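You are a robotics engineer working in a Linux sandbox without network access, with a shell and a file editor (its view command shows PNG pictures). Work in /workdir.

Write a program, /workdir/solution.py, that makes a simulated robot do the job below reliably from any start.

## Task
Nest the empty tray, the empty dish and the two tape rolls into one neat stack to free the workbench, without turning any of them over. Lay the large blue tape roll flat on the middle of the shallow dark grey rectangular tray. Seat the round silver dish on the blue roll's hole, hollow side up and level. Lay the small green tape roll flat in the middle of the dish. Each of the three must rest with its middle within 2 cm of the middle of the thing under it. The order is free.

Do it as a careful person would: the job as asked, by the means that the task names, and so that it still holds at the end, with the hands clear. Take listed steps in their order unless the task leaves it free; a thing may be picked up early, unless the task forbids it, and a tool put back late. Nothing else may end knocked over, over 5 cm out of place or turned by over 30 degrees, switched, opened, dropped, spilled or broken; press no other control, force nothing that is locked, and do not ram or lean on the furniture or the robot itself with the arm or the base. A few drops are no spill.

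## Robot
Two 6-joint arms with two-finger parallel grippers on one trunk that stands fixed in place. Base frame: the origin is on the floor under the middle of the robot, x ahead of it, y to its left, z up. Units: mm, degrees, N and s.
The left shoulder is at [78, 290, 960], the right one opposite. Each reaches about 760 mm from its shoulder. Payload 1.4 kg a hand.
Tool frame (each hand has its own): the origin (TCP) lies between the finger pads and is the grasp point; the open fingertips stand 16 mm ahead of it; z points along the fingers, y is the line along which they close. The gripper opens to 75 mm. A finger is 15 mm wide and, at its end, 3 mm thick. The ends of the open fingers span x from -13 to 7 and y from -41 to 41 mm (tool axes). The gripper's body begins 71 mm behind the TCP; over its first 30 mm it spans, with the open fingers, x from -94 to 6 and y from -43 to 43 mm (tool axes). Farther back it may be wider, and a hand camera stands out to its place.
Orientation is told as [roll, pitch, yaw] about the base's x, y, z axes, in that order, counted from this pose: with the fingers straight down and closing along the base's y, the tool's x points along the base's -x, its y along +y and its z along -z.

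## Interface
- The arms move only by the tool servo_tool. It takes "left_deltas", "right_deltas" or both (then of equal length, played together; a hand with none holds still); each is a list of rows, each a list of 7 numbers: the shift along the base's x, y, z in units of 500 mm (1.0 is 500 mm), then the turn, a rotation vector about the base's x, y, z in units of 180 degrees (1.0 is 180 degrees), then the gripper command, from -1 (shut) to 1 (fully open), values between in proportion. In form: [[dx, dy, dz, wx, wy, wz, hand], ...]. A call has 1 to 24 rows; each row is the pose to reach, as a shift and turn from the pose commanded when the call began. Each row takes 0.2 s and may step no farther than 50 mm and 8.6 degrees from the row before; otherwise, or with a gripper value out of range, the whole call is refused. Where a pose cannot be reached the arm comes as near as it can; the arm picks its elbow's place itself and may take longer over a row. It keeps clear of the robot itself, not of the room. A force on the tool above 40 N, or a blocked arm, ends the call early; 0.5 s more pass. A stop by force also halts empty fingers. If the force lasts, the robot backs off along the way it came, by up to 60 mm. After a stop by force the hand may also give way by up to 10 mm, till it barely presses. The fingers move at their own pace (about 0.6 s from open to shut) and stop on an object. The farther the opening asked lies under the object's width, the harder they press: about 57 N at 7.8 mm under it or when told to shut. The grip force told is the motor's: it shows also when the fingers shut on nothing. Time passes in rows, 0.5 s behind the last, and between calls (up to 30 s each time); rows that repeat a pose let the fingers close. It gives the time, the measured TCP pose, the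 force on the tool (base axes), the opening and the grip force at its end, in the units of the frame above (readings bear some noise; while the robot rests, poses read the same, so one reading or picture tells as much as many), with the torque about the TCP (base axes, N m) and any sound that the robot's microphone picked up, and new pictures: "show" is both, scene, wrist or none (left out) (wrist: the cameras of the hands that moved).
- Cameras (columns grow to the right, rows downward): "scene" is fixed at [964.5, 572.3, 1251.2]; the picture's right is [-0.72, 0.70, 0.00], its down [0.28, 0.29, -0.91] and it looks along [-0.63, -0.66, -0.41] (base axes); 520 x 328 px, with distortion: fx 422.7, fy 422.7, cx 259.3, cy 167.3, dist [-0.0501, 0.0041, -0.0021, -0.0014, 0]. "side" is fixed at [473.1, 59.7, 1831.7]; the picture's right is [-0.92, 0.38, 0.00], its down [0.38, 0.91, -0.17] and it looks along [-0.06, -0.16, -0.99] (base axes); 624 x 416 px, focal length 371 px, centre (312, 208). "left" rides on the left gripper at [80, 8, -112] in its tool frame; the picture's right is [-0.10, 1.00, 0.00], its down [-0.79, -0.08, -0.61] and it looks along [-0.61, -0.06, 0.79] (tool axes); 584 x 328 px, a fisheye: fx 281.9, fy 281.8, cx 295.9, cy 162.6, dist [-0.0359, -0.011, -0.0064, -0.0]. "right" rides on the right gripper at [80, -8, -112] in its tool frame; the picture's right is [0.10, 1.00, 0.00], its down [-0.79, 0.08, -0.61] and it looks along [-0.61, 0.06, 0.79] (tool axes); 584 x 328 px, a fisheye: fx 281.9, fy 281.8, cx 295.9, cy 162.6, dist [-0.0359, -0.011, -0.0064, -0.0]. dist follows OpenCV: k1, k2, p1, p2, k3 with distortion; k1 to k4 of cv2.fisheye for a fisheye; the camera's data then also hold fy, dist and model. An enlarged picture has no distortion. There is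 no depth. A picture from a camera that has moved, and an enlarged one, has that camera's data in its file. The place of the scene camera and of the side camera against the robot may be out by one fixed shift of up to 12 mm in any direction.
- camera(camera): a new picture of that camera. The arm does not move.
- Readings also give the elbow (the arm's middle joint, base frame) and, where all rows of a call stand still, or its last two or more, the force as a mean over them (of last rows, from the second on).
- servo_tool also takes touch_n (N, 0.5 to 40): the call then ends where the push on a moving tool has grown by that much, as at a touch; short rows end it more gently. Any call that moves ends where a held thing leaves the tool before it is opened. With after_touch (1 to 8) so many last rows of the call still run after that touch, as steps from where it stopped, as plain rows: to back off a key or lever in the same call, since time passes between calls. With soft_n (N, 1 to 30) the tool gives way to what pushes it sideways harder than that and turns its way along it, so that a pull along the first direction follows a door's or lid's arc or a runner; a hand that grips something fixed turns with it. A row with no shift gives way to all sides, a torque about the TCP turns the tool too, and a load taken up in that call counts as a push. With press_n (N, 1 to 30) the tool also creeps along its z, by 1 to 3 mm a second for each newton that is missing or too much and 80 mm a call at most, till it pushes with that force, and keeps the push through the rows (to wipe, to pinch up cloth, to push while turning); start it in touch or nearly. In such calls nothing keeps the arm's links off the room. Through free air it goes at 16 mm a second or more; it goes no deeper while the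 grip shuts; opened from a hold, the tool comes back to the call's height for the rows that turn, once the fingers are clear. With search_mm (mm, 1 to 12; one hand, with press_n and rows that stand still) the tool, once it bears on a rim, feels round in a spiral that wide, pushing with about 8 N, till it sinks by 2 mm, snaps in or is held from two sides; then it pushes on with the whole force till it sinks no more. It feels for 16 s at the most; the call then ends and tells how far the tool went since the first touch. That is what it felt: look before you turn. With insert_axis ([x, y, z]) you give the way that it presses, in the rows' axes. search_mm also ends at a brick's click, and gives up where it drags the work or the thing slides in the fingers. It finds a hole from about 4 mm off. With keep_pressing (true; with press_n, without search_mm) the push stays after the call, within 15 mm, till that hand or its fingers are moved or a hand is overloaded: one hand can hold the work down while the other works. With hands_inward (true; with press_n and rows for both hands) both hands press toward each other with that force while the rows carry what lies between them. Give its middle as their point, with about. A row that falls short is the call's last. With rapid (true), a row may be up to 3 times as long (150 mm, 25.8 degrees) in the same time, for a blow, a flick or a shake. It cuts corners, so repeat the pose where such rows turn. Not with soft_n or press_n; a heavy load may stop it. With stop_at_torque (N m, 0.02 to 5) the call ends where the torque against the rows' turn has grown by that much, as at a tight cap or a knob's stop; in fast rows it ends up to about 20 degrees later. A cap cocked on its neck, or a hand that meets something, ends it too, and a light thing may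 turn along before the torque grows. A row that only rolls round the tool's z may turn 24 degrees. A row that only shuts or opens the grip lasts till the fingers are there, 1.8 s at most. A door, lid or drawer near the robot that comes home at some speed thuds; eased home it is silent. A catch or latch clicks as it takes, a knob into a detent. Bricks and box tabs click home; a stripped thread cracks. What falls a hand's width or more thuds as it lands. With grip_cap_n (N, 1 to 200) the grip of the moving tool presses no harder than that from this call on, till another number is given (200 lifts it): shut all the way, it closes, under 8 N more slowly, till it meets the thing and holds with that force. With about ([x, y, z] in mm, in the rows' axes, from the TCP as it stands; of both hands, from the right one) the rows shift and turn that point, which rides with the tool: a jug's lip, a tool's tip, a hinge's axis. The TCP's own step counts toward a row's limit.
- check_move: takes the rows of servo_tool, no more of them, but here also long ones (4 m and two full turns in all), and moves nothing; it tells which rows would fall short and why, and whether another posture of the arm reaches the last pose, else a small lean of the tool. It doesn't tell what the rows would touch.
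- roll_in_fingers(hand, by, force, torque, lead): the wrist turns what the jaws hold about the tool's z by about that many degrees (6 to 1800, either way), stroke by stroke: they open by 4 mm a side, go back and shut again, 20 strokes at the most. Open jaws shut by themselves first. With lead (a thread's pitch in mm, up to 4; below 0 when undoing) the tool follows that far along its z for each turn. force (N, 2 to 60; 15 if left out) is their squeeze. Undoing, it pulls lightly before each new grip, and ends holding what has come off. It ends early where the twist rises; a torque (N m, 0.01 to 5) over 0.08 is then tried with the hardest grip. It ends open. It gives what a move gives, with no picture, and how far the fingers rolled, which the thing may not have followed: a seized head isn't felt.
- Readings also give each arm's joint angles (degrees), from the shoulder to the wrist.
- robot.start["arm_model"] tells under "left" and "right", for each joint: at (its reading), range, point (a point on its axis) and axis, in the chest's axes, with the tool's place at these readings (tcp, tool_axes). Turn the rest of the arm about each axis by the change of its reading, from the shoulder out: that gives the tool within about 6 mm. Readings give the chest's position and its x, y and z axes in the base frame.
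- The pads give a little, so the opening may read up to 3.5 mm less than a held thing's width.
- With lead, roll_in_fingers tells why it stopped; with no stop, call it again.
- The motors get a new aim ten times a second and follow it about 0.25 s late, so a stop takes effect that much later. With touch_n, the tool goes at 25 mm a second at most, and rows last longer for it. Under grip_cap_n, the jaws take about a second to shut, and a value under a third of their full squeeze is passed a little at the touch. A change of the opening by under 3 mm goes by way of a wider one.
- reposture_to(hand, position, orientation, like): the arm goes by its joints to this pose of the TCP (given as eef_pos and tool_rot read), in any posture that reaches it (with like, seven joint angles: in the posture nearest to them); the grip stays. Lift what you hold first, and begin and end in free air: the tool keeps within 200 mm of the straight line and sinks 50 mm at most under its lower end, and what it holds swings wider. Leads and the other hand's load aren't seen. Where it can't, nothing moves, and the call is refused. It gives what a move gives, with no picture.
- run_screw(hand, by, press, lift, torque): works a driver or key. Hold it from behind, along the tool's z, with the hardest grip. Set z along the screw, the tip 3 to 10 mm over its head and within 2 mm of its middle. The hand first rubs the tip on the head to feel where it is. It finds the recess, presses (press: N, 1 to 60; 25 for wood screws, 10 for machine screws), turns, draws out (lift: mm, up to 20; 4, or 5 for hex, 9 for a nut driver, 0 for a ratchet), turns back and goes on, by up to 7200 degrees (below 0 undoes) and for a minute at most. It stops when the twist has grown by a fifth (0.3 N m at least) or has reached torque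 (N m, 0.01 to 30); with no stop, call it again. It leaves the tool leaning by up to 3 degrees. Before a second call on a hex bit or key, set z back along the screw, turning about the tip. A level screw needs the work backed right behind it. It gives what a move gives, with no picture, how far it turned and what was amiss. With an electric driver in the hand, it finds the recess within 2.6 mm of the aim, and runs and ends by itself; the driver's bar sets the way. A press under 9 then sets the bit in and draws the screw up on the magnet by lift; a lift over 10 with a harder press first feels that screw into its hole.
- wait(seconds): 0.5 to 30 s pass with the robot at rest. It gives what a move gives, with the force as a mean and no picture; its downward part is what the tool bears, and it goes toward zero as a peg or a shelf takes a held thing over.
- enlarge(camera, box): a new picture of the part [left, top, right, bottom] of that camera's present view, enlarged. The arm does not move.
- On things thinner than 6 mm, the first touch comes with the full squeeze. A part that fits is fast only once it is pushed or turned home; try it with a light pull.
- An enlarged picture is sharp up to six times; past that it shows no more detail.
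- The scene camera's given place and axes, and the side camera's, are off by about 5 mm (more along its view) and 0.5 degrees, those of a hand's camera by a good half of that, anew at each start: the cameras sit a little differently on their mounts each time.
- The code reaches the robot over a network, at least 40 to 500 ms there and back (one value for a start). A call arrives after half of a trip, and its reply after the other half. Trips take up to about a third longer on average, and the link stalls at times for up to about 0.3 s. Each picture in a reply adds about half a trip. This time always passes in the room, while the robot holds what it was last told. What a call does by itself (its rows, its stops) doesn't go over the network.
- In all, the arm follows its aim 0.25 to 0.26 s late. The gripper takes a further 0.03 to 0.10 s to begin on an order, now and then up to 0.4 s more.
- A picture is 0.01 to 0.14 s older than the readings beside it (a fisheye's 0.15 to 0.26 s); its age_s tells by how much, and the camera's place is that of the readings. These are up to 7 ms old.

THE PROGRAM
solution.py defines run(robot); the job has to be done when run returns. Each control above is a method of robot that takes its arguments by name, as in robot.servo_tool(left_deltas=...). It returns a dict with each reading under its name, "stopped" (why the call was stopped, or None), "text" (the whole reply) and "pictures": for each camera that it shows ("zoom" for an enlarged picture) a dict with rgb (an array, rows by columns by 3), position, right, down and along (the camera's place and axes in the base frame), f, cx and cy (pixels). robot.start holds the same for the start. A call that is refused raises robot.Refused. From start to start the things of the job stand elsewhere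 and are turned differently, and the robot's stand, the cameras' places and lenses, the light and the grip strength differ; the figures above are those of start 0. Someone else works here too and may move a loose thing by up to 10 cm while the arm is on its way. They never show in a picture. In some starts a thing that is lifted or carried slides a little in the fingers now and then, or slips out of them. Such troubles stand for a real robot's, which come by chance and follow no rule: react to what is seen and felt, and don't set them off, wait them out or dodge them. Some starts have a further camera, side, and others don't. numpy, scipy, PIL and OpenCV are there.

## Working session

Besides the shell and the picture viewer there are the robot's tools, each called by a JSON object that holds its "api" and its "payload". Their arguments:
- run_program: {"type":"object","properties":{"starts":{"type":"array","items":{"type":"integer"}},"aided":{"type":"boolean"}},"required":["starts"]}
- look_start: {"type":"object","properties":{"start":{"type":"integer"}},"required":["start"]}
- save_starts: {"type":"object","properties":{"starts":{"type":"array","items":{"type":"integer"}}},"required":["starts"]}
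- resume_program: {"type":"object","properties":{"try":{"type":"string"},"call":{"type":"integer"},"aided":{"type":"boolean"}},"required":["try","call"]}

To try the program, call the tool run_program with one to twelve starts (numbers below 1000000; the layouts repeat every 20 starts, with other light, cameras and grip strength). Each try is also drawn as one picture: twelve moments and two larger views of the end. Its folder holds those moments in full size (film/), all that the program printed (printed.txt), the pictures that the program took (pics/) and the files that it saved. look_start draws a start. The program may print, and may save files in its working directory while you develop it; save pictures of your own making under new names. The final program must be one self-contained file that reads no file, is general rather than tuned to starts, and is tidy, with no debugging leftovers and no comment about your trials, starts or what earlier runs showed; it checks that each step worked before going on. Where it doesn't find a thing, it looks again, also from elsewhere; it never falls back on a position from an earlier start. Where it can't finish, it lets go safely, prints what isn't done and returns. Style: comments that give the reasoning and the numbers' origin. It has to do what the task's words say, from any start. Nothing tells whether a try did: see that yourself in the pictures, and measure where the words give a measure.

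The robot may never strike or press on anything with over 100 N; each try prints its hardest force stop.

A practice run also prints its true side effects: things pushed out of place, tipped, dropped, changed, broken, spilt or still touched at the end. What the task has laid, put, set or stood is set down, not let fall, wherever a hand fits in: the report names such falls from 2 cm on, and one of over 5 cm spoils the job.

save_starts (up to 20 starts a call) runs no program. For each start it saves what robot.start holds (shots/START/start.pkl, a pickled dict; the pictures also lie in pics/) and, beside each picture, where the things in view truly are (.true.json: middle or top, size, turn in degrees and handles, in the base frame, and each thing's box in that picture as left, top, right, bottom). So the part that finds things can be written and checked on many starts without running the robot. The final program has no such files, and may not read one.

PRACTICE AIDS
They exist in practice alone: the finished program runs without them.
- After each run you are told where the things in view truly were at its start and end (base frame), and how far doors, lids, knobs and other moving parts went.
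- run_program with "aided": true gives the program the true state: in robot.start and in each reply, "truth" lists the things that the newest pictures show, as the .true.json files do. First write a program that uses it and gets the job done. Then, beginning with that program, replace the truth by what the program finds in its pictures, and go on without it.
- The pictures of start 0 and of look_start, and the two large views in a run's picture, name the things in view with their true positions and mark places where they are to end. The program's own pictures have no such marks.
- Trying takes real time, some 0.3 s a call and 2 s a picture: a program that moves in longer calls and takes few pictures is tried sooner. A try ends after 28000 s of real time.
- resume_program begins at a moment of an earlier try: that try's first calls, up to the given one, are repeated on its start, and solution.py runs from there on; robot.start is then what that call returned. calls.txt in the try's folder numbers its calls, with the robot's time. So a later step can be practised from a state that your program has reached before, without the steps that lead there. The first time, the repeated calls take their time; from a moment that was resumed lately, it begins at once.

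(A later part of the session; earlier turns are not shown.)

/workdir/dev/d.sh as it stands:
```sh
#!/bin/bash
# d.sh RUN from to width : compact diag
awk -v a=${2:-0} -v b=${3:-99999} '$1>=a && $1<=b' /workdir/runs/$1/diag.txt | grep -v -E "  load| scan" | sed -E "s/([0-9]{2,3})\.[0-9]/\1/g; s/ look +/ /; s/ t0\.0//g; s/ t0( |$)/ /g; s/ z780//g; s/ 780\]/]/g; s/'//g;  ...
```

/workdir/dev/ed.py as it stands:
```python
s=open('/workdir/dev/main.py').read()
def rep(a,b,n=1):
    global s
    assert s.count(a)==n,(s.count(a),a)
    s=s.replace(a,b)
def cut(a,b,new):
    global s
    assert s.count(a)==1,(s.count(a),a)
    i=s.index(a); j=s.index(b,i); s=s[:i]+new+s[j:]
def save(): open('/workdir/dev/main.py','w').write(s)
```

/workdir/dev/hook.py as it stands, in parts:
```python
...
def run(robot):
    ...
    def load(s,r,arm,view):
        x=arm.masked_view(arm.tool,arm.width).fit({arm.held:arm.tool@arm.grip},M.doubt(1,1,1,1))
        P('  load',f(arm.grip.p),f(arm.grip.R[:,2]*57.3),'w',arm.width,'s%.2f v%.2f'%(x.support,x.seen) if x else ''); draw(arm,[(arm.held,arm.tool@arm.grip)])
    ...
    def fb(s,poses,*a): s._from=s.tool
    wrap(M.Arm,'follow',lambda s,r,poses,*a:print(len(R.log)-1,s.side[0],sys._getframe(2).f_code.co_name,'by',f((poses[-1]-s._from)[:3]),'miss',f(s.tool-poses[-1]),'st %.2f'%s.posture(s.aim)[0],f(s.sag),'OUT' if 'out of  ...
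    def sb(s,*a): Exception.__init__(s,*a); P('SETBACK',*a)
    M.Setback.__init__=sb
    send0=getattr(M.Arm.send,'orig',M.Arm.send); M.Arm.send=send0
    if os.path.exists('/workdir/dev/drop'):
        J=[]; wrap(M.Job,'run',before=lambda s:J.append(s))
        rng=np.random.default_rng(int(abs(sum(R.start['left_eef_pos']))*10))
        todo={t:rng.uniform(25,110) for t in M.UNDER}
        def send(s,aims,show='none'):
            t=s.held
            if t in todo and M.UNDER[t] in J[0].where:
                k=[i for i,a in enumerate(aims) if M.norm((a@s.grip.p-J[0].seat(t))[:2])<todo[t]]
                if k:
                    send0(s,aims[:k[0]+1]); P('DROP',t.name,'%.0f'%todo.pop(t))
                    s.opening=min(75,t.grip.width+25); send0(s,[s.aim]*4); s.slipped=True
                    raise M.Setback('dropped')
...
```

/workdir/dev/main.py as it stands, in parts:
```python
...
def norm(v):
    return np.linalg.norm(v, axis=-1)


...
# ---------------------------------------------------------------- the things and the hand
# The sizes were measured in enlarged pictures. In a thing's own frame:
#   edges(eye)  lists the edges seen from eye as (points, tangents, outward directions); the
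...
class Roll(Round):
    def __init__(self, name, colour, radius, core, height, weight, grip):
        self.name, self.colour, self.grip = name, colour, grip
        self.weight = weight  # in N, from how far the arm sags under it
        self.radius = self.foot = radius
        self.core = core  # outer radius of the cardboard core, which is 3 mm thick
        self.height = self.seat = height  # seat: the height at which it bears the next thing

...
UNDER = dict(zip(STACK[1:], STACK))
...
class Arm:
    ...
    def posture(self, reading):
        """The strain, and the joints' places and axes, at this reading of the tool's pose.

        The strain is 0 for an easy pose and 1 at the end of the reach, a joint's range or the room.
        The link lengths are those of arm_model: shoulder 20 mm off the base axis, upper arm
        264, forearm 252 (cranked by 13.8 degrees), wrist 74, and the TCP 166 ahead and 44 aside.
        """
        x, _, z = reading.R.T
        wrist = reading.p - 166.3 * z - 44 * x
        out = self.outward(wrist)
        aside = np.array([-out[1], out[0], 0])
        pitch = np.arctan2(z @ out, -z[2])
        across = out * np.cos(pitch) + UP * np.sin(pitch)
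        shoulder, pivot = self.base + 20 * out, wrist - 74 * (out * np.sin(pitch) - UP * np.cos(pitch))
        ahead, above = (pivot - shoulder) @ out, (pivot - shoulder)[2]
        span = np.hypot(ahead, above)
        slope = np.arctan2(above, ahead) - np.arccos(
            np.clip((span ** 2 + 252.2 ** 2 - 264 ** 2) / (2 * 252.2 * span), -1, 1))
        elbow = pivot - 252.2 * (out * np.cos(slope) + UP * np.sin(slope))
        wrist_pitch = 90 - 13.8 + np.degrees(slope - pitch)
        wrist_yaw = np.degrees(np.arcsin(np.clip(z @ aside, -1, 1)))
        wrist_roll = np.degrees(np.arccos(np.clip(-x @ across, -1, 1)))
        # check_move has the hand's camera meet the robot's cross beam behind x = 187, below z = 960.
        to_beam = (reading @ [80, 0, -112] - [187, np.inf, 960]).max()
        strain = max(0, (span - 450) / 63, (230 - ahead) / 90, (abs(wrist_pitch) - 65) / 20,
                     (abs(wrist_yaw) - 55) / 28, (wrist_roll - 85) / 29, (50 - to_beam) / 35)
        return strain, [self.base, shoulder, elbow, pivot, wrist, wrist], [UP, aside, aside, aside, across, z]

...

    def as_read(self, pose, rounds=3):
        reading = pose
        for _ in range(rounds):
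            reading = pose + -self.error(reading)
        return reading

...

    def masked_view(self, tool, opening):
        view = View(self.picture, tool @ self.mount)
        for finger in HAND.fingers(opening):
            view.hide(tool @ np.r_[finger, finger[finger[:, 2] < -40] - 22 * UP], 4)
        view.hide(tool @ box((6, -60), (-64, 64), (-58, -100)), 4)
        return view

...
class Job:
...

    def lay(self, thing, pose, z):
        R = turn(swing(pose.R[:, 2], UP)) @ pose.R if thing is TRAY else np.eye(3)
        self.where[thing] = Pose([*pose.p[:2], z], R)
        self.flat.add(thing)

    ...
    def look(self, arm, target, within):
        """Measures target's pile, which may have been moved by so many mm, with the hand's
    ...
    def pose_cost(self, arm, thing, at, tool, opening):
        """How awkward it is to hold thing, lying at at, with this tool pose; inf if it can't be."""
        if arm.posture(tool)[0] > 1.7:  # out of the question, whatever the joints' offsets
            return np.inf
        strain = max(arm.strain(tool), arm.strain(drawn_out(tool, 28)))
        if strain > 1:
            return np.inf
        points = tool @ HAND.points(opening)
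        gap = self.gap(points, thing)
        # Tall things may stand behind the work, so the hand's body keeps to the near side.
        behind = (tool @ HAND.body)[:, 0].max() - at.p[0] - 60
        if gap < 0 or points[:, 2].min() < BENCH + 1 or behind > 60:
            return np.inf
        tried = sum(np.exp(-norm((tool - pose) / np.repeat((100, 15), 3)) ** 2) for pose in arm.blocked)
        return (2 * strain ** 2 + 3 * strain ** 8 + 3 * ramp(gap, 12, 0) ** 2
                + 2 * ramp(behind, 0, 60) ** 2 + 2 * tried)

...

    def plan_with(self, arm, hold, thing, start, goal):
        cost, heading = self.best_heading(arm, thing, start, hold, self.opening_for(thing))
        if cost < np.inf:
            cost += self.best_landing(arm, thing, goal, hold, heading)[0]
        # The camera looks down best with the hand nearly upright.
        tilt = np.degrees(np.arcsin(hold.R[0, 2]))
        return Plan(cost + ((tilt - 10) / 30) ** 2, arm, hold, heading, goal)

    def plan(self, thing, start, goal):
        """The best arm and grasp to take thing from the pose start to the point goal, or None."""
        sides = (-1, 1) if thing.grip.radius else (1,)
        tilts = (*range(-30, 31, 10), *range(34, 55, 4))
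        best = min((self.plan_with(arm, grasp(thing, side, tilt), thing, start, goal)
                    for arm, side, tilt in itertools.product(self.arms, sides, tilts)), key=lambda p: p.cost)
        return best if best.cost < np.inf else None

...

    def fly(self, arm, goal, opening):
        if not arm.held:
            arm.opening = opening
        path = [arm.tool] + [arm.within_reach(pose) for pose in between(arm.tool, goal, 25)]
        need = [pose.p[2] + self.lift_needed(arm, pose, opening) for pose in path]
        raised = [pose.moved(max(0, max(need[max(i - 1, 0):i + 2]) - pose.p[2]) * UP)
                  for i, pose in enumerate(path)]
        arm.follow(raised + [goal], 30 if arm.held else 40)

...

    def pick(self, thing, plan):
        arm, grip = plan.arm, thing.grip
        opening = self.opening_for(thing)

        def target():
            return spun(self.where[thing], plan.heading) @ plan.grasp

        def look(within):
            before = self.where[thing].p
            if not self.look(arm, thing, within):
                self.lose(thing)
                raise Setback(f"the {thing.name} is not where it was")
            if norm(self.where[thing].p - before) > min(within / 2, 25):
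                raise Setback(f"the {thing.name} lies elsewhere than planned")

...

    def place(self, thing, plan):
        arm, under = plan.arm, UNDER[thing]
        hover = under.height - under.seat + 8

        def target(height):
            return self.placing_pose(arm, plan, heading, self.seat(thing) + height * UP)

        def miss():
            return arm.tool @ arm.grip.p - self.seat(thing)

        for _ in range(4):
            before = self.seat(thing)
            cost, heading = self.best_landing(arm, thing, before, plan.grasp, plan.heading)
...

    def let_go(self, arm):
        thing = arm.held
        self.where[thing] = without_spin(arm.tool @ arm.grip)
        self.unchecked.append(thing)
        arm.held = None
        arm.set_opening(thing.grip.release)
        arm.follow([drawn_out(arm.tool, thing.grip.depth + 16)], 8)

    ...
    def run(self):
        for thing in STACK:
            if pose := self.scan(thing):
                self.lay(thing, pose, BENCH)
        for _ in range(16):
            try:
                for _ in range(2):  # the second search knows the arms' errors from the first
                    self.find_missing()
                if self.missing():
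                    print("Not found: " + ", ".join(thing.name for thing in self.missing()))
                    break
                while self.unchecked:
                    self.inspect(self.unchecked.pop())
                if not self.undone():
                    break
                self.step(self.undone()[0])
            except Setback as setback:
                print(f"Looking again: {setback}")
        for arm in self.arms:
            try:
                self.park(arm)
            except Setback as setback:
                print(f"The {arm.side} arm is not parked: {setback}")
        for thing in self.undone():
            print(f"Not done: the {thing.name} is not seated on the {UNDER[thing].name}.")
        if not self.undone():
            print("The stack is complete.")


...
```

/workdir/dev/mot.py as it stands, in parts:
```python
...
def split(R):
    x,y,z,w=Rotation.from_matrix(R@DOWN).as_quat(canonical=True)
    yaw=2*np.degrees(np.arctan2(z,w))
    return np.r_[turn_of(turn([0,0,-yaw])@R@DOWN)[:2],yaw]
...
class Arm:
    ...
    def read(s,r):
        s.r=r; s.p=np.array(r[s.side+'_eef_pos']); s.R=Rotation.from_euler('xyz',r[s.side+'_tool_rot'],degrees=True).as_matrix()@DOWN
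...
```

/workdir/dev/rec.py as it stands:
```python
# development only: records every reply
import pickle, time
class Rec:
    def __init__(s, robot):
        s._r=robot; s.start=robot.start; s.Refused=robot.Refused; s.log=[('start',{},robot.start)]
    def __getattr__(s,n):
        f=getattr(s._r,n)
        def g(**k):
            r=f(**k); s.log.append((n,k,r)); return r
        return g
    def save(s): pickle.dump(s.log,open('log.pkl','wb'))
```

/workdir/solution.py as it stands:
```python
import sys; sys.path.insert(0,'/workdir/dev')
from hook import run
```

{"api": "run_program", "payload": {"starts": [80,81,82,84,85,86,87,89], "aided": true}}

```text
start 80: the program ran to its end; ended at 190 s after 137 calls; force stops 0; side effects: none; picture: runs/018_start80/film.png
truly, at the start (base frame, mm): masking tape middle [616.0, -214.0, 792.0], turned -88.0 degrees; antistatic tray middle [615.0, 18.0, 788.0], turned 108.0 degrees; screw dish middle [487.0, 263.0, 794.0], turned 53.0 degrees; insulating tape middle [401.0, -61.0, 789.0], turned 170.0 degrees; spare eight-pin plug middle [608.0, -446.0, 785.0], turned -90.0 degrees; six-pin plug middle [610.0, -540.0, 785.0], turned -90.0 degrees; two-pin plug middle [611.0, -556.0, 785.0], turned -90.0 degrees; spare plug lead middle [641.0, -490.0, 784.0]; spare plug lead middle [644.0, -488.0, 783.0]; spare plug lead middle [646.0, -487.0, 782.0]; spare plug lead middle [648.0, -485.0, 782.0]
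truly, at the end (base frame, mm): masking tape middle [619.0, 19.0, 798.0], turned -112.0 degrees; antistatic tray middle [615.0, 18.0, 788.0], turned 108.0 degrees; screw dish middle [618.0, 18.0, 825.0], turned 77.0 degrees; insulating tape middle [617.0, 19.0, 826.0], turned 146.0 degrees; spare eight-pin plug middle [608.0, -446.0, 785.0], turned -90.0 degrees; six-pin plug middle [610.0, -540.0, 785.0], turned -90.0 degrees; wall plug middle [660.0, 370.0, 835.0], turned -90.0 degrees; spare plug lead middle [641.0, -490.0, 784.0]; spare plug lead middle [644.0, -488.0, 783.0]; spare plug lead middle [646.0, -487.0, 782.0]; spare plug lead middle [648.0, -485.0, 782.0]
truly, parts that move: bench socket switch turns from -12 (shut) to 12 (open) degrees: -12 at the start, -12 to -12 on the way, -12 at the end; power supply switch turns from -12 (shut) to 12 (open) degrees: -12 at the start, -12 to -12 on the way, -12 at the end; spare plug latch turns from 0 (shut) to 14 (open) degrees: -0 at the start, -0 to -0 on the way, -0 at the end; six-pin plug latch turns from 0 (shut) to 14 (open) degrees: -0 at the start, -0 to -0 on the way, -0 at the end
Looking again: this grip does not reach the tray
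The stack is complete.

start 81: the program ran to its end; ended at 165 s after 110 calls; force stops 0; side effects: none; picture: runs/018_start81/film.png
truly, at the start (base frame, mm): masking tape middle [564.0, -246.0, 792.0], turned -24.0 degrees; antistatic tray middle [530.0, -2.0, 788.0], turned -174.0 degrees; screw dish middle [418.0, 284.0, 794.0], turned -11.0 degrees; insulating tape middle [375.0, -156.0, 789.0], turned -130.0 degrees; six-pin plug middle [610.0, -490.0, 785.0], turned -90.0 degrees; two-pin plug middle [611.0, -506.0, 785.0], turned -90.0 degrees; spare plug latch middle [610.0, -396.0, 792.0], turned to -0.0 degrees (shut 0.0, open 14.0); spare eight-pin plug middle [608.0, -396.0, 785.0], turned -90.0 degrees; usb stick middle [605.0, -615.0, 784.0], turned -160.0 degrees; spare plug lead middle [641.0, -440.0, 784.0]; spare plug lead middle [644.0, -438.0, 783.0]; spare plug lead middle [646.0, -437.0, 782.0]; spare plug lead middle [648.0, -435.0, 782.0]; mains lead middle [711.0, 207.0, 790.0]
truly, at the end (base frame, mm): masking tape middle [532.0, -1.0, 798.0], turned 13.0 degrees; antistatic tray middle [530.0, -2.0, 788.0], turned -174.0 degrees; screw dish middle [531.0, 0.0, 825.0], turned 0.0 degrees; insulating tape middle [532.0, 1.0, 826.0], turned -106.0 degrees; spare plug latch middle [610.0, -396.0, 792.0], turned to -0.0 degrees (shut 0.0, open 14.0); spare eight-pin plug middle [608.0, -396.0, 785.0], turned -90.0 degrees; six-pin plug middle [610.0, -490.0, 785.0], turned -90.0 degrees; two-pin plug middle [611.0, -506.0, 785.0], turned -90.0 degrees; wall plug middle [660.0, 420.0, 835.0], turned -90.0 degrees; spare plug lead middle [641.0, -440.0, 784.0]; spare plug lead middle [644.0, -438.0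, 783.0]; spare plug lead middle [646.0, -437.0, 782.0]; spare plug lead middle [648.0, -435.0, 782.0]
truly, parts that move: spare plug latch turns from 0 (shut) to 14 (open) degrees: -0 at the start, -0 to -0 on the way, -0 at the end; six-pin plug latch turns from 0 (shut) to 14 (open) degrees: -0 at the start, -0 to -0 on the way, -0 at the end; power supply switch turns from -12 (shut) to 12 (open) degrees: -12 at the start, -12 to -12 on the way, -12 at the end; bench socket switch turns from -12 (shut) to 12 (open) degrees: -12 at the start, -12 to -12 on the way, -12 at the end
The stack is complete.

start 82: the program ran to its end; ended at 171 s after 112 calls; force stops 0; side effects: none; picture: runs/018_start82/film.png
truly, at the start (base frame, mm): masking tape middle [591.0, -165.0, 792.0], turned 128.0 degrees; antistatic tray middle [490.0, 120.0, 788.0], turned 79.0 degrees; screw dish middle [504.0, 396.0, 794.0], turned 49.0 degrees; insulating tape middle [541.0, -15.0, 789.0], turned -177.0 degrees; six-pin plug middle [610.0, -440.0, 785.0], turned -90.0 degrees; two-pin plug middle [611.0, -456.0, 785.0], turned -90.0 degrees; spare eight-pin plug middle [608.0, -346.0, 785.0], turned -90.0 degrees; usb stick middle [606.0, -565.0, 784.0], turned -160.0 degrees; spare plug lead middle [642.0, -390.0, 784.0]; spare plug lead middle [644.0, -388.0, 783.0]; spare plug lead middle [646.0, -387.0, 782.0]; spare plug lead middle [648.0, -385.0, 782.0]; mains lead middle [711.0, 257.0, 790.0]; wall plug middle [660.0, 470.0, 835.0], turned -90.0 degrees
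truly, at the end (base frame, mm): masking tape middle [491.0, 121.0, 798.0], turned 137.0 degrees; antistatic tray middle [490.0, 120.0, 788.0], turned 79.0 degrees; screw dish middle [489.0, 122.0, 825.0], turned 50.0 degrees; insulating tape middle [489.0, 122.0, 826.0], turned -177.0 degrees; six-pin plug middle [610.0, -440.0, 785.0], turned -90.0 degrees; two-pin plug middle [611.0, -456.0, 785.0], turned -90.0 degrees; spare eight-pin plug middle [608.0, -346.0, 785.0], turned -90.0 degrees; usb stick middle [606.0, -565.0, 784.0], turned -160.0 degrees; wall plug middle [660.0, 470.0, 835.0], turned -90.0 degrees; spare plug lead middle [642.0, -390.0, 784.0]; spare plug lead middle [644.0, -388.0, 783.0]; spare plug lead middle [646.0, -387.0, 782.0]; spare plug lead middle [648.0, -385.0, 782.0]
truly, parts that move: power supply switch turns from -12 (shut) to 12 (open) degrees: -12 at the start, -12 to -12 on the way, -12 at the end; spare plug latch turns from 0 (shut) to 14 (open) degrees: -0 at the start, -0 to -0 on the way, -0 at the end; bench socket switch turns from -12 (shut) to 12 (open) degrees: -12 at the start, -12 to -12 on the way, -12 at the end; six-pin plug latch turns from 0 (shut) to 14 (open) degrees: -0 at the start, -0 to -0 on the way, -0 at the end
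Looking again: the blue roll lies elsewhere than planned
The stack is complete.

start 84: the program ran to its end; ended at 251 s after 179 calls; force stops 0; side effects: none; picture: runs/018_start84/film.png
truly, at the start (base frame, mm): masking tape middle [550.0, -282.0, 792.0], turned 43.0 degrees; antistatic tray middle [647.0, -66.0, 788.0], turned 73.0 degrees; screw dish middle [557.0, 368.0, 794.0], turned 154.0 degrees; insulating tape middle [459.0, -69.0, 789.0], turned -134.0 degrees
truly, at the end (base frame, mm): masking tape middle [649.0, -66.0, 798.0], turned 80.0 degrees; antistatic tray middle [647.0, -66.0, 788.0], turned 73.0 degrees; screw dish middle [650.0, -66.0, 825.0], turned -170.0 degrees; insulating tape middle [650.0, -64.0, 826.0], turned -111.0 degrees
truly, parts that move: spare plug latch turns from 0 (shut) to 14 (open) degrees: -0 at the start, -0 to -0 on the way, -0 at the end; six-pin plug latch turns from 0 (shut) to 14 (open) degrees: -0 at the start, -0 to -0 on the way, -0 at the end; power supply switch turns from -12 (shut) to 12 (open) degrees: -12 at the start, -12 to -12 on the way, -12 at the end; bench socket switch turns from -12 (shut) to 12 (open) degrees: -12 at the start, -12 to -12 on the way, -12 at the end; processor fan turns from 0 (shut) to 360 (open) degrees: -0 at the start, -0 to -0 on the way, -0 at the end; graphics card blower turns from 0 (shut) to 360 (open) degrees: 0 at the start, 0 to 0 on the way, 0 at the end
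Looking again: stopped in row 12 (left hand): the held thing left the tool; the commanded pose is now the measured one
Looking again: the blue roll is not seen where it was
The stack is complete.

start 85: the program ran to its end; ended at 195 s after 118 calls; force stops 0; side effects: none; picture: runs/018_start85/film.png
truly, at the start (base frame, mm): masking tape middle [599.0, -122.0, 792.0], turned -60.0 degrees; antistatic tray middle [386.0, 100.0, 788.0], turned 72.0 degrees; screw dish middle [384.0, 416.0, 794.0], turned 118.0 degrees; insulating tape middle [420.0, -45.0, 789.0], turned 22.0 degrees; six-pin plug middle [560.0, -440.0, 785.0], turned -90.0 degrees; two-pin plug middle [561.0, -456.0, 785.0], turned -90.0 degrees; spare eight-pin plug middle [558.0, -346.0, 785.0], turned -90.0 degrees; usb stick middle [555.0, -565.0, 784.0], turned -160.0 degrees; spare plug lead middle [591.0, -390.0, 784.0]; spare plug lead middle [594.0, -388.0, 783.0]; spare plug lead middle [596.0, -387.0, 782.0]; spare plug lead middle [598.0, -385.0, 782.0]; wall plug middle [610.0, 470.0, 835.0], turned -90.0 degrees; mains lead middle [661.0, 257.0, 790.0]
truly, at the end (base frame, mm): masking tape middle [387.0, 100.0, 798.0], turned -59.0 degrees; antistatic tray middle [386.0, 100.0, 788.0], turned 72.0 degrees; screw dish middle [384.0, 108.0, 825.0], turned 118.0 degrees; insulating tape middle [384.0, 109.0, 826.0], turned 47.0 degrees; six-pin plug middle [560.0, -440.0, 785.0], turned -90.0 degrees; two-pin plug middle [561.0, -456.0, 785.0], turned -90.0 degrees; spare eight-pin plug middle [558.0, -346.0, 785.0], turned -90.0 degrees; wall plug middle [610.0, 470.0, 835.0], turned -90.0 degrees; usb stick middle [555.0, -565.0, 784.0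], turned -160.0 degrees; spare plug lead middle [591.0, -390.0, 784.0]; spare plug lead middle [594.0, -388.0, 783.0]; spare plug lead middle [596.0, -387.0, 782.0]; spare plug lead middle [598.0, -385.0, 782.0]
truly, parts that move: power supply switch turns from -12 (shut) to 12 (open) degrees: -12 at the start, -12 to -12 on the way, -12 at the end; bench socket switch turns from -12 (shut) to 12 (open) degrees: -12 at the start, -12 to -12 on the way, -12 at the end; six-pin plug latch turns from 0 (shut) to 14 (open) degrees: -0 at the start, -0 to -0 on the way, -0 at the end; spare plug latch turns from 0 (shut) to 14 (open) degrees: -0 at the start, -0 to -0 on the way, -0 at the end
Looking again: the green roll lies elsewhere than planned
The stack is complete.

start 86: the program ran to its end; ended at 155 s after 109 calls; force stops 0; side effects: none; picture: runs/018_start86/film.png
truly, at the start (base frame, mm): masking tape middle [607.0, -229.0, 792.0], turned -59.0 degrees; antistatic tray middle [566.0, 106.0, 788.0], turned 37.0 degrees; screw dish middle [418.0, 356.0, 794.0], turned -66.0 degrees; insulating tape middle [530.0, -73.0, 789.0], turned -30.0 degrees; six-pin plug middle [660.0, -440.0, 785.0], turned -90.0 degrees; spare eight-pin plug middle [658.0, -346.0, 785.0], turned -90.0 degrees
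truly, at the end (base frame, mm): masking tape middle [569.0, 106.0, 798.0], turned -48.0 degrees; antistatic tray middle [566.0, 106.0, 788.0], turned 37.0 degrees; screw dish middle [572.0, 105.0, 825.0], turned -53.0 degrees; insulating tape middle [571.0, 107.0, 826.0], turned -31.0 degrees
truly, parts that move: power supply switch turns from -12 (shut) to 12 (open) degrees: -12 at the start, -12 to -12 on the way, -12 at the end; bench socket switch turns from -12 (shut) to 12 (open) degrees: -12 at the start, -12 to -12 on the way, -12 at the end; spare plug latch turns from 0 (shut) to 14 (open) degrees: -0 at the start, -0 to -0 on the way, -0 at the end; six-pin plug latch turns from 0 (shut) to 14 (open) degrees: -0 at the start, -0 to -0 on the way, -0 at the end
The stack is complete.

start 87: the program ran to its end; ended at 188 s after 113 calls; force stops 0; side effects: none; picture: runs/018_start87/film.png
truly, at the start (base frame, mm): masking tape middle [594.0, -155.0, 792.0], turned -165.0 degrees; antistatic tray middle [578.0, 13.0, 788.0], turned -77.0 degrees; screw dish middle [462.0, 192.0, 794.0], turned -75.0 degrees; insulating tape middle [397.0, -38.0, 789.0], turned -160.0 degrees; six-pin plug middle [610.0, -490.0, 785.0], turned -90.0 degrees; two-pin plug middle [611.0, -506.0, 785.0], turned -90.0 degrees; spare eight-pin plug middle [608.0, -396.0, 785.0], turned -90.0 degrees; usb stick middle [605.0, -615.0, 784.0], turned -160.0 degrees; spare plug lead middle [641.0, -440.0, 784.0]; mains lead middle [711.0, 207.0, 790.0]; spare plug lead middle [644.0, -438.0, 783.0]; spare plug lead middle [646.0, -437.0, 782.0]; spare plug lead middle [648.0, -435.0, 782.0]
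truly, at the end (base frame, mm): masking tape middle [581.0, 14.0, 798.0], turned -106.0 degrees; antistatic tray middle [578.0, 13.0, 788.0], turned -77.0 degrees; screw dish middle [579.0, 14.0, 825.0], turned -68.0 degrees; insulating tape middle [580.0, 14.0, 826.0], turned 178.0 degrees; spare eight-pin plug middle [608.0, -396.0, 785.0], turned -90.0 degrees; six-pin plug middle [610.0, -490.0, 785.0], turned -90.0 degrees; two-pin plug middle [611.0, -506.0, 785.0], turned -90.0 degrees; spare plug lead middle [641.0, -440.0, 784.0]; spare plug lead middle [644.0, -438.0, 783.0]; spare plug lead middle [646.0, -437.0, 782.0]; usb stick middle [605.0, -615.0, 784.0], turned -160.0 degrees; spare plug lead middle [648.0, -435.0, 782.0]
truly, parts that move: power supply switch turns from -12 (shut) to 12 (open) degrees: -12 at the start, -12 to -12 on the way, -12 at the end; spare plug latch turns from 0 (shut) to 14 (open) degrees: -0 at the start, -0 to -0 on the way, -0 at the end; bench socket switch turns from -12 (shut) to 12 (open) degrees: -12 at the start, -12 to -12 on the way, -12 at the end
Looking again: the green roll is not where it was
The stack is complete.

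start 89: the program ran to its end; ended at 270 s after 153 calls; force stops 0; side effects: none; picture: runs/018_start89/film.png
truly, at the start (base frame, mm): masking tape middle [654.0, -340.0, 792.0], turned -174.0 degrees; antistatic tray middle [575.0, -55.0, 788.0], turned -68.0 degrees; screw dish middle [484.0, 317.0, 794.0], turned 24.0 degrees; insulating tape middle [383.0, -259.0, 789.0], turned -107.0 degrees
truly, at the end (base frame, mm): masking tape middle [576.0, -56.0, 798.0], turned -122.0 degrees; antistatic tray middle [575.0, -55.0, 788.0], turned -68.0 degrees; screw dish middle [576.0, -56.0, 825.0], turned 51.0 degrees; insulating tape middle [575.0, -54.0, 826.0], turned -60.0 degrees
truly, parts that move: spare plug latch turns from 0 (shut) to 14 (open) degrees: -0 at the start, -0 to -0 on the way, -0 at the end; bench socket switch turns from -12 (shut) to 12 (open) degrees: -12 at the start, -12 to -12 on the way, -12 at the end; power supply switch turns from -12 (shut) to 12 (open) degrees: -12 at the start, -12 to -12 on the way, -12 at the end
Looking again: the blue roll is not seen where it was
The stack is complete.
```

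```bash
cd /workdir/dev && rm -f fool && cp main.py main_v6.py && cat > m1.py <<'E'
import pickle,glob,re,sys,numpy as np
N=['antistatic tray','masking tape','screw dish','insulating tape']; Z={N[1]:798,N[2]:825,N[3]:826}
out={n:[] for n in N[1:]}; F=[]
for d in sorted(sum((glob.glob('../runs/%s_*'%a) for a in sys.argv[1:]),[])):
    L=pickle.load(open(d+'/log.pkl','rb')); cur=None
    T=lambda i,n:next((np.array(x['centre']) for x in L[i][2].get('truth',[]) if x['name']==n),np.full(3,np.nan))
    F.append(round(max(np.linalg.norm(r[s+'_wrist_force']) for _,_,r in L for s in('left','right') if s+'_wrist_force' in r)))
    for l in open(d+'/diag.txt'):
        if 'SHIFT' in l: cur=(N[1] if 'blue' in l else N[2] if 'dish' in l else N[3]) if l.strip().endswith('None') else None
        if 'let go' in l and cur:
            i=int(l.split()[0]); u=T(i,N[N.index(cur)-1]); h=lambda k:np.linalg.norm((T(k,cur)-u)[:2])
            if h(i)<40: out[cur].append((d[-2:],T(i,cur)[2]-Z[cur],h(i),h(i+1),h(i+2)))
for n,v in out.items():
    a=np.array([x[1:] for x in v]); print(n,len(a),'fall',np.nanpercentile(a[:,0],[0,50,100]),'off held/open/out max',np.nanmax(a[:,1:],0).round(1),[(x[0],*np.round(x[2:],0).tolist()) for x in v if x[4]>5])
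print(sorted(F))
E
python3 m1.py 015 016 018; ./d.sh 018_start85 0 400 200 | grep -A9 "SHIFT dish" | tail -6;  ./d.sh 016_start44 0 400 200 | grep -B1 -A2 "H di"
```

```text
masking tape 28 fall [1. 1. 2.] off held/open/out max [5.4 5.4 5.4] [('20', 5.0, 5.0, 5.0)]
screw dish 28 fall [0. 0. 2.] off held/open/out max [6.3 6.7 6.7] [('44', 6.0, 7.0, 7.0)]
insulating tape 28 fall [0. 1. 4.] off held/open/out max [3.6 4.1 4.1] []
[10, 11, 11, 12, 12, 12, 12, 13, 13, 13, 14, 14, 14, 14, 14, 14, 14, 15, 15, 15, 15, 15, 16, 16, 16, 18, 18, 19]
56 FOOL [70 2.1 0.0]
58 l F de[-2.1 0.8 -0.0 -0.6] t+b:78/102/0.9 | bl [386 96 786] T[387 100] z786 | H di [463 55 840] t0.7 T[463 60] z839 t1
60 l F de[-0.5 0.3 0.2 0.0] t+b:95/125/0.6 | bl [386 94 786] T[387 100] z786 | H di [368 16 840] t0.8 T[369 21] z840 t1
64 l C de[0.1 0.1 0.0 -0.1] t+b:80/70/0.1 | bl [386 98 786] T[387 100] z786 | H di [385 95 819] t0.5 T[384 97] z821 
66 l C de[-0.2 0.0 -0.0 0.1] t+b:77/70/0.1 | bl [386 98 786] T[387 100] z786 | H di [386 97 819] t0.3 T[386 100] z821 
69 let go [-27 -10 18] strain 0.00 trim [3.6 -2.4 1.6] F [0.3, 0.8, 0.1]
57 l C de[-0.1 0.0 -0.0 -0.0] d:77/88/0.1 | di [559 367] T[557 368] 
62 l F de[-4.8 1.6 1.3 -2.1] t+b:92/94/2.0 | bl [648 -69 786] T[649 -63] z786 | H di [623 -102 836] t2.8 T[628 -99] z831 t3
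65 l C de[0.4 -0.2 -0.5 -0.3] t+b:86/72/0.6 | bl [649 -69 786] T[649 -63] z786 | H di [646 -66 817] t0.1 T[650 -62] z815 
69 l C de[-0.3 0.0 -0.0 0.1] t+b:86/71/0.3 | bl [648 -69 786] T[649 -63] z786 | H di [649 -68 818] t0.3 T[654 -64] z815 t1
74 let go [-29 -30 41] strain 0.62 trim [-0.9 -2.0 1.4] F [6.4, -4.3, 0.0]
78 l F de[0.0 -0.0 0.0 0.1] t+b+d:78/147/0.5 t+b:73/95/0.1 d:69/56/0.4 | di [647 -74 811] t0.4 T[655 -66] z811 
```

```bash
cd /workdir/dev && cat > m2.py <<'E'
import pickle,glob,sys,numpy as np
# things that moved while not being the one worked on
N={'tray':'antistatic tray','blue':'masking tape','dish':'screw dish','gree':'insulating tape'}
for d in sorted(sum((glob.glob('../runs/%s_*'%a) for a in sys.argv[1:]),[])):
    L=pickle.load(open(d+'/log.pkl','rb')); S={int(l.split()[0]):N[l.split()[2][:4]] for l in open(d+'/diag.txt') if 'SHIFT' in l}
    mv={int(l.split()[0]):l.split()[2] for l in open(d+'/moves.txt')}
    last={}; cur=None
    for i,(_,_,r) in enumerate(L):
        for x in r.get('truth',[]):
            n=x['name']; c=np.array(x['centre'])
            if n in N.values():
                if n in last and n!=cur and np.linalg.norm(c-last[n])>2.5: print(d[-11:],i,mv.get(i),n,c-last[n],'during',cur)
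                last[n]=c
        cur=S.get(i,cur)
E
python3 m2.py 015 016 018; ./d.sh 018_start85 0 400 200 | tail -8
```

```text
016_start47 53 None masking tape [  7. -23.   0.] during screw dish
016_start47 53 None antistatic tray [  9. -24.   0.] during screw dish
018_start85 5 fly insulating tape [ 47. -76.   0.] during masking tape
018_start85 91 fly screw dish [-3.  6.  0.] during insulating tape
90 FOOL [-15 52 0.0]
92 r F de[-3.3 -0.1 0.3 -0.1] t+b+d:89/63/0.8 | di [393 107 811] T[384 108] z811 | H gr [369 149 854] t0.6 T[361 151] z853 t1
94 r F de[0.1 -0.7 0.4 -0.0] t+b+d:65/144/0.8 | di [386 99 811] T[384 108] z811 | H gr [405 -5.5 852] t1.0 T[398 0.0] z853 
99 r C de[0.6 1.3 -1.0 -0.9] t+b+d:86/118/1.8 | di [390 104 811] T[384 108] z811 | H gr [386 99 845] t1.7 T[380 103] z844 t1
101 r C de[-0.0 0.0 -0.2 -0.1] t+b+d:91/112/0.5 | di [391 103 811] T[384 108] z811 | H gr [390 104 844] t0.2 T[382 109] z844 t1
111 let go [0.3 -30 23] strain 0.00 trim [-2.0 -4.6 -7.8] F [-0.9, 0.6, 2.6]
117 l F de[0.5 -0.2 -0.2 0.2] t+b+d+g:86/208/0.5 t+b+d:78/90/0.3 g:88/100/0.3 | gr [382 104 817] t0.6 T[384 109] z817 
118 cpu 23
```

```bash
cd /workdir/dev && sed -i 's/todo={t:rng.uniform(25,110) for t in M.UNDER}/todo={t:rng.uniform(25,110) for t in M.UNDER}; todo[M.GREEN]=rng.choice([15,125,150])/' hook.py && touch drop
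```

```text
(no output)
```

{"api": "run_program", "payload": {"starts": [60,66,64,67,69,72,73,76], "aided": true}}

```text
start 60: the program ran to its end; ended at 271 s after 168 calls; force stops 0; side effects: none; picture: runs/019_start60/film.png
truly, at the start (base frame, mm): masking tape middle [616.0, -214.0, 792.0], turned -88.0 degrees; antistatic tray middle [615.0, 18.0, 788.0], turned 108.0 degrees; screw dish middle [487.0, 263.0, 794.0], turned 53.0 degrees; insulating tape middle [401.0, -61.0, 789.0], turned 170.0 degrees; spare eight-pin plug middle [608.0, -446.0, 785.0], turned -90.0 degrees; six-pin plug middle [610.0, -540.0, 785.0], turned -90.0 degrees; two-pin plug middle [611.0, -556.0, 785.0], turned -90.0 degrees; spare plug lead middle [641.0, -490.0, 784.0]; spare plug lead middle [644.0, -488.0, 783.0]; spare plug lead middle [646.0, -487.0, 782.0]; spare plug lead middle [648.0, -485.0, 782.0]
truly, at the end (base frame, mm): masking tape middle [617.0, 19.0, 798.0], turned -10.0 degrees; antistatic tray middle [615.0, 18.0, 788.0], turned 108.0 degrees; screw dish middle [616.0, 18.0, 825.0], turned 55.0 degrees; insulating tape middle [617.0, 18.0, 826.0], turned 135.0 degrees; spare eight-pin plug middle [608.0, -446.0, 785.0], turned -90.0 degrees; six-pin plug middle [610.0, -540.0, 785.0], turned -90.0 degrees; wall plug middle [660.0, 370.0, 835.0], turned -90.0 degrees; spare plug lead middle [641.0, -490.0, 784.0]; spare plug lead middle [644.0, -488.0, 783.0]; spare plug lead middle [646.0, -487.0, 782.0]
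truly, parts that move: bench socket switch turns from -12 (shut) to 12 (open) degrees: -12 at the start, -12 to -12 on the way, -12 at the end; power supply switch turns from -12 (shut) to 12 (open) degrees: -12 at the start, -12 to -12 on the way, -12 at the end; spare plug latch turns from 0 (shut) to 14 (open) degrees: -0 at the start, -0 to -0 on the way, -0 at the end; six-pin plug latch turns from 0 (shut) to 14 (open) degrees: -0 at the start, -0 to -0 on the way, -0 at the end
Looking again: dropped
Looking again: dropped
Looking again: dropped
The stack is complete.

start 66: the program ran to its end; ended at 284 s after 172 calls; force stops 0; side effects: none; picture: runs/019_start66/film.png
truly, at the start (base frame, mm): masking tape middle [607.0, -229.0, 792.0], turned -59.0 degrees; antistatic tray middle [566.0, 106.0, 788.0], turned 37.0 degrees; screw dish middle [418.0, 356.0, 794.0], turned -66.0 degrees; insulating tape middle [530.0, -73.0, 789.0], turned -30.0 degrees; six-pin plug middle [660.0, -440.0, 785.0], turned -90.0 degrees; two-pin plug middle [661.0, -456.0, 785.0], turned -90.0 degrees
truly, at the end (base frame, mm): masking tape middle [567.0, 104.0, 798.0], turned -50.0 degrees; antistatic tray middle [566.0, 106.0, 788.0], turned 37.0 degrees; screw dish middle [570.0, 103.0, 825.0], turned -36.0 degrees; insulating tape middle [569.0, 104.0, 826.0], turned 15.0 degrees
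truly, parts that move: power supply switch turns from -12 (shut) to 12 (open) degrees: -12 at the start, -12 to -12 on the way, -12 at the end; bench socket switch turns from -12 (shut) to 12 (open) degrees: -12 at the start, -12 to -12 on the way, -12 at the end; spare plug latch turns from 0 (shut) to 14 (open) degrees: -0 at the start, -0 to -0 on the way, -0 at the end; six-pin plug latch turns from 0 (shut) to 14 (open) degrees: -0 at the start, -0 to -0 on the way, -0 at the end
Looking again: dropped
Looking again: the left arm reaches less far than planned
Looking again: dropped
Looking again: dropped
The stack is complete.

start 64: the program ran to its end; ended at 275 s after 179 calls; force stops 0; side effects: none; picture: runs/019_start64/film.png
truly, at the start (base frame, mm): masking tape middle [550.0, -282.0, 792.0], turned 43.0 degrees; antistatic tray middle [647.0, -66.0, 788.0], turned 73.0 degrees; screw dish middle [557.0, 368.0, 794.0], turned 154.0 degrees; insulating tape middle [459.0, -69.0, 789.0], turned -134.0 degrees; six-pin plug middle [660.0, -490.0, 785.0], turned -90.0 degrees; spare plug latch middle [660.0, -396.0, 792.0], turned to -0.0 degrees (shut 0.0, open 14.0); spare eight-pin plug middle [658.0, -396.0, 785.0], turned -90.0 degrees
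truly, at the end (base frame, mm): masking tape middle [651.0, -62.0, 798.0], turned 107.0 degrees; antistatic tray middle [647.0, -65.0, 788.0], turned 72.0 degrees; screw dish middle [653.0, -62.0, 825.0], turned 177.0 degrees; insulating tape middle [639.0, -58.0, 826.0], turned -92.0 degrees
truly, parts that move: spare plug latch turns from 0 (shut) to 14 (open) degrees: -0 at the start, -0 to -0 on the way, -0 at the end; six-pin plug latch turns from 0 (shut) to 14 (open) degrees: -0 at the start, -0 to -0 on the way, -0 at the end; power supply switch turns from -12 (shut) to 12 (open) degrees: -12 at the start, -12 to -12 on the way, -12 at the end; bench socket switch turns from -12 (shut) to 12 (open) degrees: -12 at the start, -12 to -12 on the way, -12 at the end
Looking again: stopped in row 7 (right hand): the held thing left the tool; the commanded pose is now the measured one
Looking again: dropped
Looking again: dropped
Looking again: the green roll lies elsewhere than planned
Looking again: stopped in row 9 (right hand): the held thing left the tool; the commanded pose is now the measured one
Looking again: dropped
The stack is complete.

start 67: the program ran to its end; ended at 232 s after 172 calls; force stops 0; side effects: none; picture: runs/019_start67/film.png
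truly, at the start (base frame, mm): masking tape middle [594.0, -155.0, 792.0], turned -165.0 degrees; antistatic tray middle [578.0, 13.0, 788.0], turned -77.0 degrees; screw dish middle [462.0, 192.0, 794.0], turned -75.0 degrees; insulating tape middle [397.0, -38.0, 789.0], turned -160.0 degrees; six-pin plug middle [610.0, -490.0, 785.0], turned -90.0 degrees; two-pin plug middle [611.0, -506.0, 785.0], turned -90.0 degrees; spare eight-pin plug middle [608.0, -396.0, 785.0], turned -90.0 degrees; usb stick middle [605.0, -615.0, 784.0], turned -160.0 degrees; spare plug lead middle [641.0, -440.0, 784.0]; spare plug lead middle [644.0, -438.0, 783.0]; spare plug lead middle [646.0, -437.0, 782.0]; spare plug lead middle [648.0, -435.0, 782.0]
truly, at the end (base frame, mm): masking tape middle [583.0, 8.0, 798.0], turned -116.0 degrees; antistatic tray middle [579.0, 11.0, 788.0], turned -76.0 degrees; screw dish middle [585.0, 8.0, 825.0], turned -61.0 degrees; insulating tape middle [584.0, 10.0, 826.0], turned 153.0 degrees; spare eight-pin plug middle [608.0, -396.0, 785.0], turned -90.0 degrees; six-pin plug middle [610.0, -490.0, 785.0], turned -90.0 degrees; two-pin plug middle [611.0, -506.0, 785.0], turned -90.0 degrees; spare plug lead middle [641.0, -440.0, 784.0]; spare plug lead middle [644.0, -438.0, 783.0]; spare plug lead middle [646.0, -437.0, 782.0]; usb stick middle [605.0, -615.0, 784.0], turned -160.0 degrees; spare plug lead middle [648.0, -435.0, 782.0]
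truly, parts that move: power supply switch turns from -12 (shut) to 12 (open) degrees: -12 at the start, -12 to -12 on the way, -12 at the end; spare plug latch turns from 0 (shut) to 14 (open) degrees: -0 at the start, -0 to -0 on the way, -0 at the end; bench socket switch turns from -12 (shut) to 12 (open) degrees: -12 at the start, -12 to -12 on the way, -12 at the end; six-pin plug latch turns from 0 (shut) to 14 (open) degrees: -0 at the start, -0 to -0 on the way, -0 at the end
Looking again: dropped
Looking again: dropped
Looking again: dropped
The stack is complete.

start 69: the program ran to its end; ended at 230 s after 144 calls; force stops 0; side effects: none; picture: runs/019_start69/film.png
truly, at the start (base frame, mm): masking tape middle [654.0, -340.0, 792.0], turned -174.0 degrees; antistatic tray middle [575.0, -55.0, 788.0], turned -68.0 degrees; screw dish middle [484.0, 317.0, 794.0], turned 24.0 degrees; insulating tape middle [383.0, -259.0, 789.0], turned -107.0 degrees
truly, at the end (base frame, mm): masking tape middle [579.0, -59.0, 798.0], turned -88.0 degrees; antistatic tray middle [575.0, -55.0, 788.0], turned -68.0 degrees; screw dish middle [577.0, -60.0, 825.0], turned 35.0 degrees; insulating tape middle [575.0, -58.0, 826.0], turned -52.0 degrees
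truly, parts that move: power supply switch turns from -12 (shut) to 12 (open) degrees: -12 at the start, -12 to -12 on the way, -12 at the end; spare plug latch turns from 0 (shut) to 14 (open) degrees: -0 at the start, -0 to -0 on the way, -0 at the end; bench socket switch turns from -12 (shut) to 12 (open) degrees: -12 at the start, -12 to -12 on the way, -12 at the end
Looking again: dropped
Looking again: dropped
Looking again: the dish lies elsewhere than planned
Looking again: dropped
The stack is complete.

start 72: the program ran to its end; ended at 268 s after 168 calls; force stops 0; side effects: none; picture: runs/019_start72/film.png
truly, at the start (base frame, mm): masking tape middle [654.0, -200.0, 792.0], turned 77.0 degrees; antistatic tray middle [694.0, 34.0, 788.0], turned -96.0 degrees; screw dish middle [555.0, 204.0, 794.0], turned -19.0 degrees; insulating tape middle [439.0, 44.0, 789.0], turned 105.0 degrees
truly, at the end (base frame, mm): masking tape middle [686.0, 35.0, 798.0], turned 59.0 degrees; antistatic tray middle [694.0, 34.0, 788.0], turned -96.0 degrees; screw dish middle [689.0, 33.0, 825.0], turned 73.0 degrees; insulating tape middle [686.0, 31.0, 826.0], turned 91.0 degrees
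truly, parts that move: bench socket switch turns from -12 (shut) to 12 (open) degrees: -12 at the start, -12 to -12 on the way, -12 at the end; spare plug latch turns from 0 (shut) to 14 (open) degrees: -0 at the start, -0 to -0 on the way, -0 at the end; six-pin plug latch turns from 0 (shut) to 14 (open) degrees: -0 at the start, -0 to -0 on the way, -0 at the end; power supply switch turns from -12 (shut) to 12 (open) degrees: -12 at the start, -12 to -12 on the way, -12 at the end
Looking again: dropped
Looking again: dropped
Looking again: the green roll lies elsewhere than planned
Looking again: the green roll is not where it was
Looking again: dropped
The stack is complete.

start 73: the program ran to its end; ended at 230 s after 140 calls; force stops 0; side effects: none; picture: runs/019_start73/film.png
truly, at the start (base frame, mm): masking tape middle [492.0, -245.0, 792.0], turned -79.0 degrees; antistatic tray middle [601.0, 53.0, 788.0], turned 25.0 degrees; screw dish middle [389.0, 197.0, 794.0], turned -93.0 degrees; insulating tape middle [381.0, -64.0, 789.0], turned -5.0 degrees; two-pin plug middle [611.0, -456.0, 785.0], turned -90.0 degrees; six-pin plug middle [610.0, -440.0, 785.0], turned -90.0 degrees; usb stick middle [605.0, -565.0, 784.0], turned -160.0 degrees; spare eight-pin plug middle [608.0, -346.0, 785.0], turned -90.0 degrees
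truly, at the end (base frame, mm): masking tape middle [601.0, 52.0, 798.0], turned -40.0 degrees; antistatic tray middle [601.0, 53.0, 788.0], turned 24.0 degrees; screw dish middle [603.0, 52.0, 825.0], turned -65.0 degrees; insulating tape middle [601.0, 52.0, 826.0], turned -29.0 degrees; six-pin plug middle [610.0, -440.0, 785.0], turned -90.0 degrees; spare eight-pin plug middle [608.0, -346.0, 785.0], turned -90.0 degrees; usb stick middle [605.0, -565.0, 784.0], turned -160.0 degrees; spare plug lead middle [641.0, -390.0, 784.0]; spare plug lead middle [644.0, -388.0, 783.0]; spare plug lead middle [646.0, -387.0, 782.0]
truly, parts that move: power supply switch turns from -12 (shut) to 12 (open) degrees: -12 at the start, -12 to -12 on the way, -12 at the end; six-pin plug latch turns from 0 (shut) to 14 (open) degrees: -0 at the start, -0 to -0 on the way, -0 at the end; spare plug latch turns from 0 (shut) to 14 (open) degrees: -0 at the start, -0 to -0 on the way, -0 at the end; bench socket switch turns from -12 (shut) to 12 (open) degrees: -12 at the start, -12 to -12 on the way, -12 at the end
Looking again: dropped
Looking again: dropped
Looking again: dropped
The stack is complete.

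start 76: the program ran to its end; ended at 304 s after 176 calls; force stops 0; side effects: none; picture: runs/019_start76/film.png
truly, at the start (base frame, mm): masking tape middle [641.0, -127.0, 792.0], turned -78.0 degrees; antistatic tray middle [499.0, 83.0, 788.0], turned -89.0 degrees; screw dish middle [558.0, 341.0, 794.0], turned 156.0 degrees; insulating tape middle [408.0, -90.0, 789.0], turned 98.0 degrees; six-pin plug middle [660.0, -490.0, 785.0], turned -90.0 degrees; spare eight-pin plug middle [658.0, -396.0, 785.0], turned -90.0 degrees
truly, at the end (base frame, mm): masking tape middle [498.0, 79.0, 798.0], turned -52.0 degrees; antistatic tray middle [499.0, 83.0, 788.0], turned -89.0 degrees; screw dish middle [499.0, 81.0, 825.0], turned 132.0 degrees; insulating tape middle [500.0, 81.0, 826.0], turned 106.0 degrees
truly, parts that move: bench socket switch turns from -12 (shut) to 12 (open) degrees: -12 at the start, -12 to -12 on the way, -12 at the end
Looking again: dropped
Looking again: dropped
Looking again: dropped
The stack is complete.
```

```bash
cd /workdir/dev && rm -f drop fool noside && python3 - <<'E'
from ed import *
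rep('''        to_beam = (reading @ [80, 0, -112] - [187, np.inf, 960]).max()
''','''        camera = reading @ [80, 0, -112]
        to_beam = max(camera[0] - 187, camera[2] - 960)
''')
rep("# The sizes were measured in enlarged pictures. In a thing's own frame:","# The sizes are the things' measured ones. In a thing's own frame:")
rep("  # in N, from how far the arm sags under it","  # estimated, in N; the soft arm sags under it")
rep('''        tried = sum(''','''        # Poses like one at which the hand was blocked before are shunned.
        tried = sum(''')
rep('''    def fly(self, arm, goal, opening):
''','''    def fly(self, arm, goal, opening):
        """Goes straight to goal, but higher wherever something lies under the way or just beside it."""
''')
rep('''    def pick(self, thing, plan):
''','''    def pick(self, thing, plan):
        """Grips and lifts thing. The jaws' opening and then the camera tell whether it is held."""
''')
rep('''    def place(self, thing, plan):
        arm, under = plan.arm, UNDER[thing]
        hover = under.height - under.seat + 8
''','''    def place(self, thing, plan):
        """Centres the load by camera just over its seat, lowers it and lets go once it is down."""
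        arm, under = plan.arm, UNDER[thing]
        hover = under.height - under.seat + 8  # 8 mm over the rim
''')
rep('''    def let_go(self, arm):
''','''    def let_go(self, arm):
        """Opens no wider than needed and slides the fingers out; the thing is then due for a look."""
''')
rep('''    def lay(self, thing, pose, z):
''','''    def lay(self, thing, pose, z):
        """Notes that thing lies level at the height z."""
''')
rep('''    def plan_with(self, arm, hold, thing, start, goal):
''','''    def plan_with(self, arm, hold, thing, start, goal):
        """The plan for one arm and grasp; its cost is that of both ends."""
''')
rep('''    def as_read(self, pose, rounds=3):
''','''    def as_read(self, pose, rounds=3):
        """What the arm reads when the tool is truly at pose."""
''')
rep('''    def masked_view(self, tool, opening):
''','''    def masked_view(self, tool, opening):
        """The hand camera's last picture, without the parts that show the gripper."""
''')
rep('''        for _ in range(16):
''','''        for _ in range(16):  # four rounds do the job; the rest are for slips and moved things
''')
save()
E
python3 -m pyflakes main.py 2>&1 | head; awk 'length>115' main.py | wc -l; grep -n -i -E "truth|pickle|open\(|start [0-9]|trial|debug|earlier" main.py; cp main.py main_v7.py; cp main.py ../solution.py; python3 -c "import ast;ast.parse(open('../solution.py').read())"; wc -l ../solution.py
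```

```text
python3.13: No module named pyflakes
1
487:    """One arm. Its methods take true poses, as far as its looks have told the truth."""
1335 ../solution.py
```

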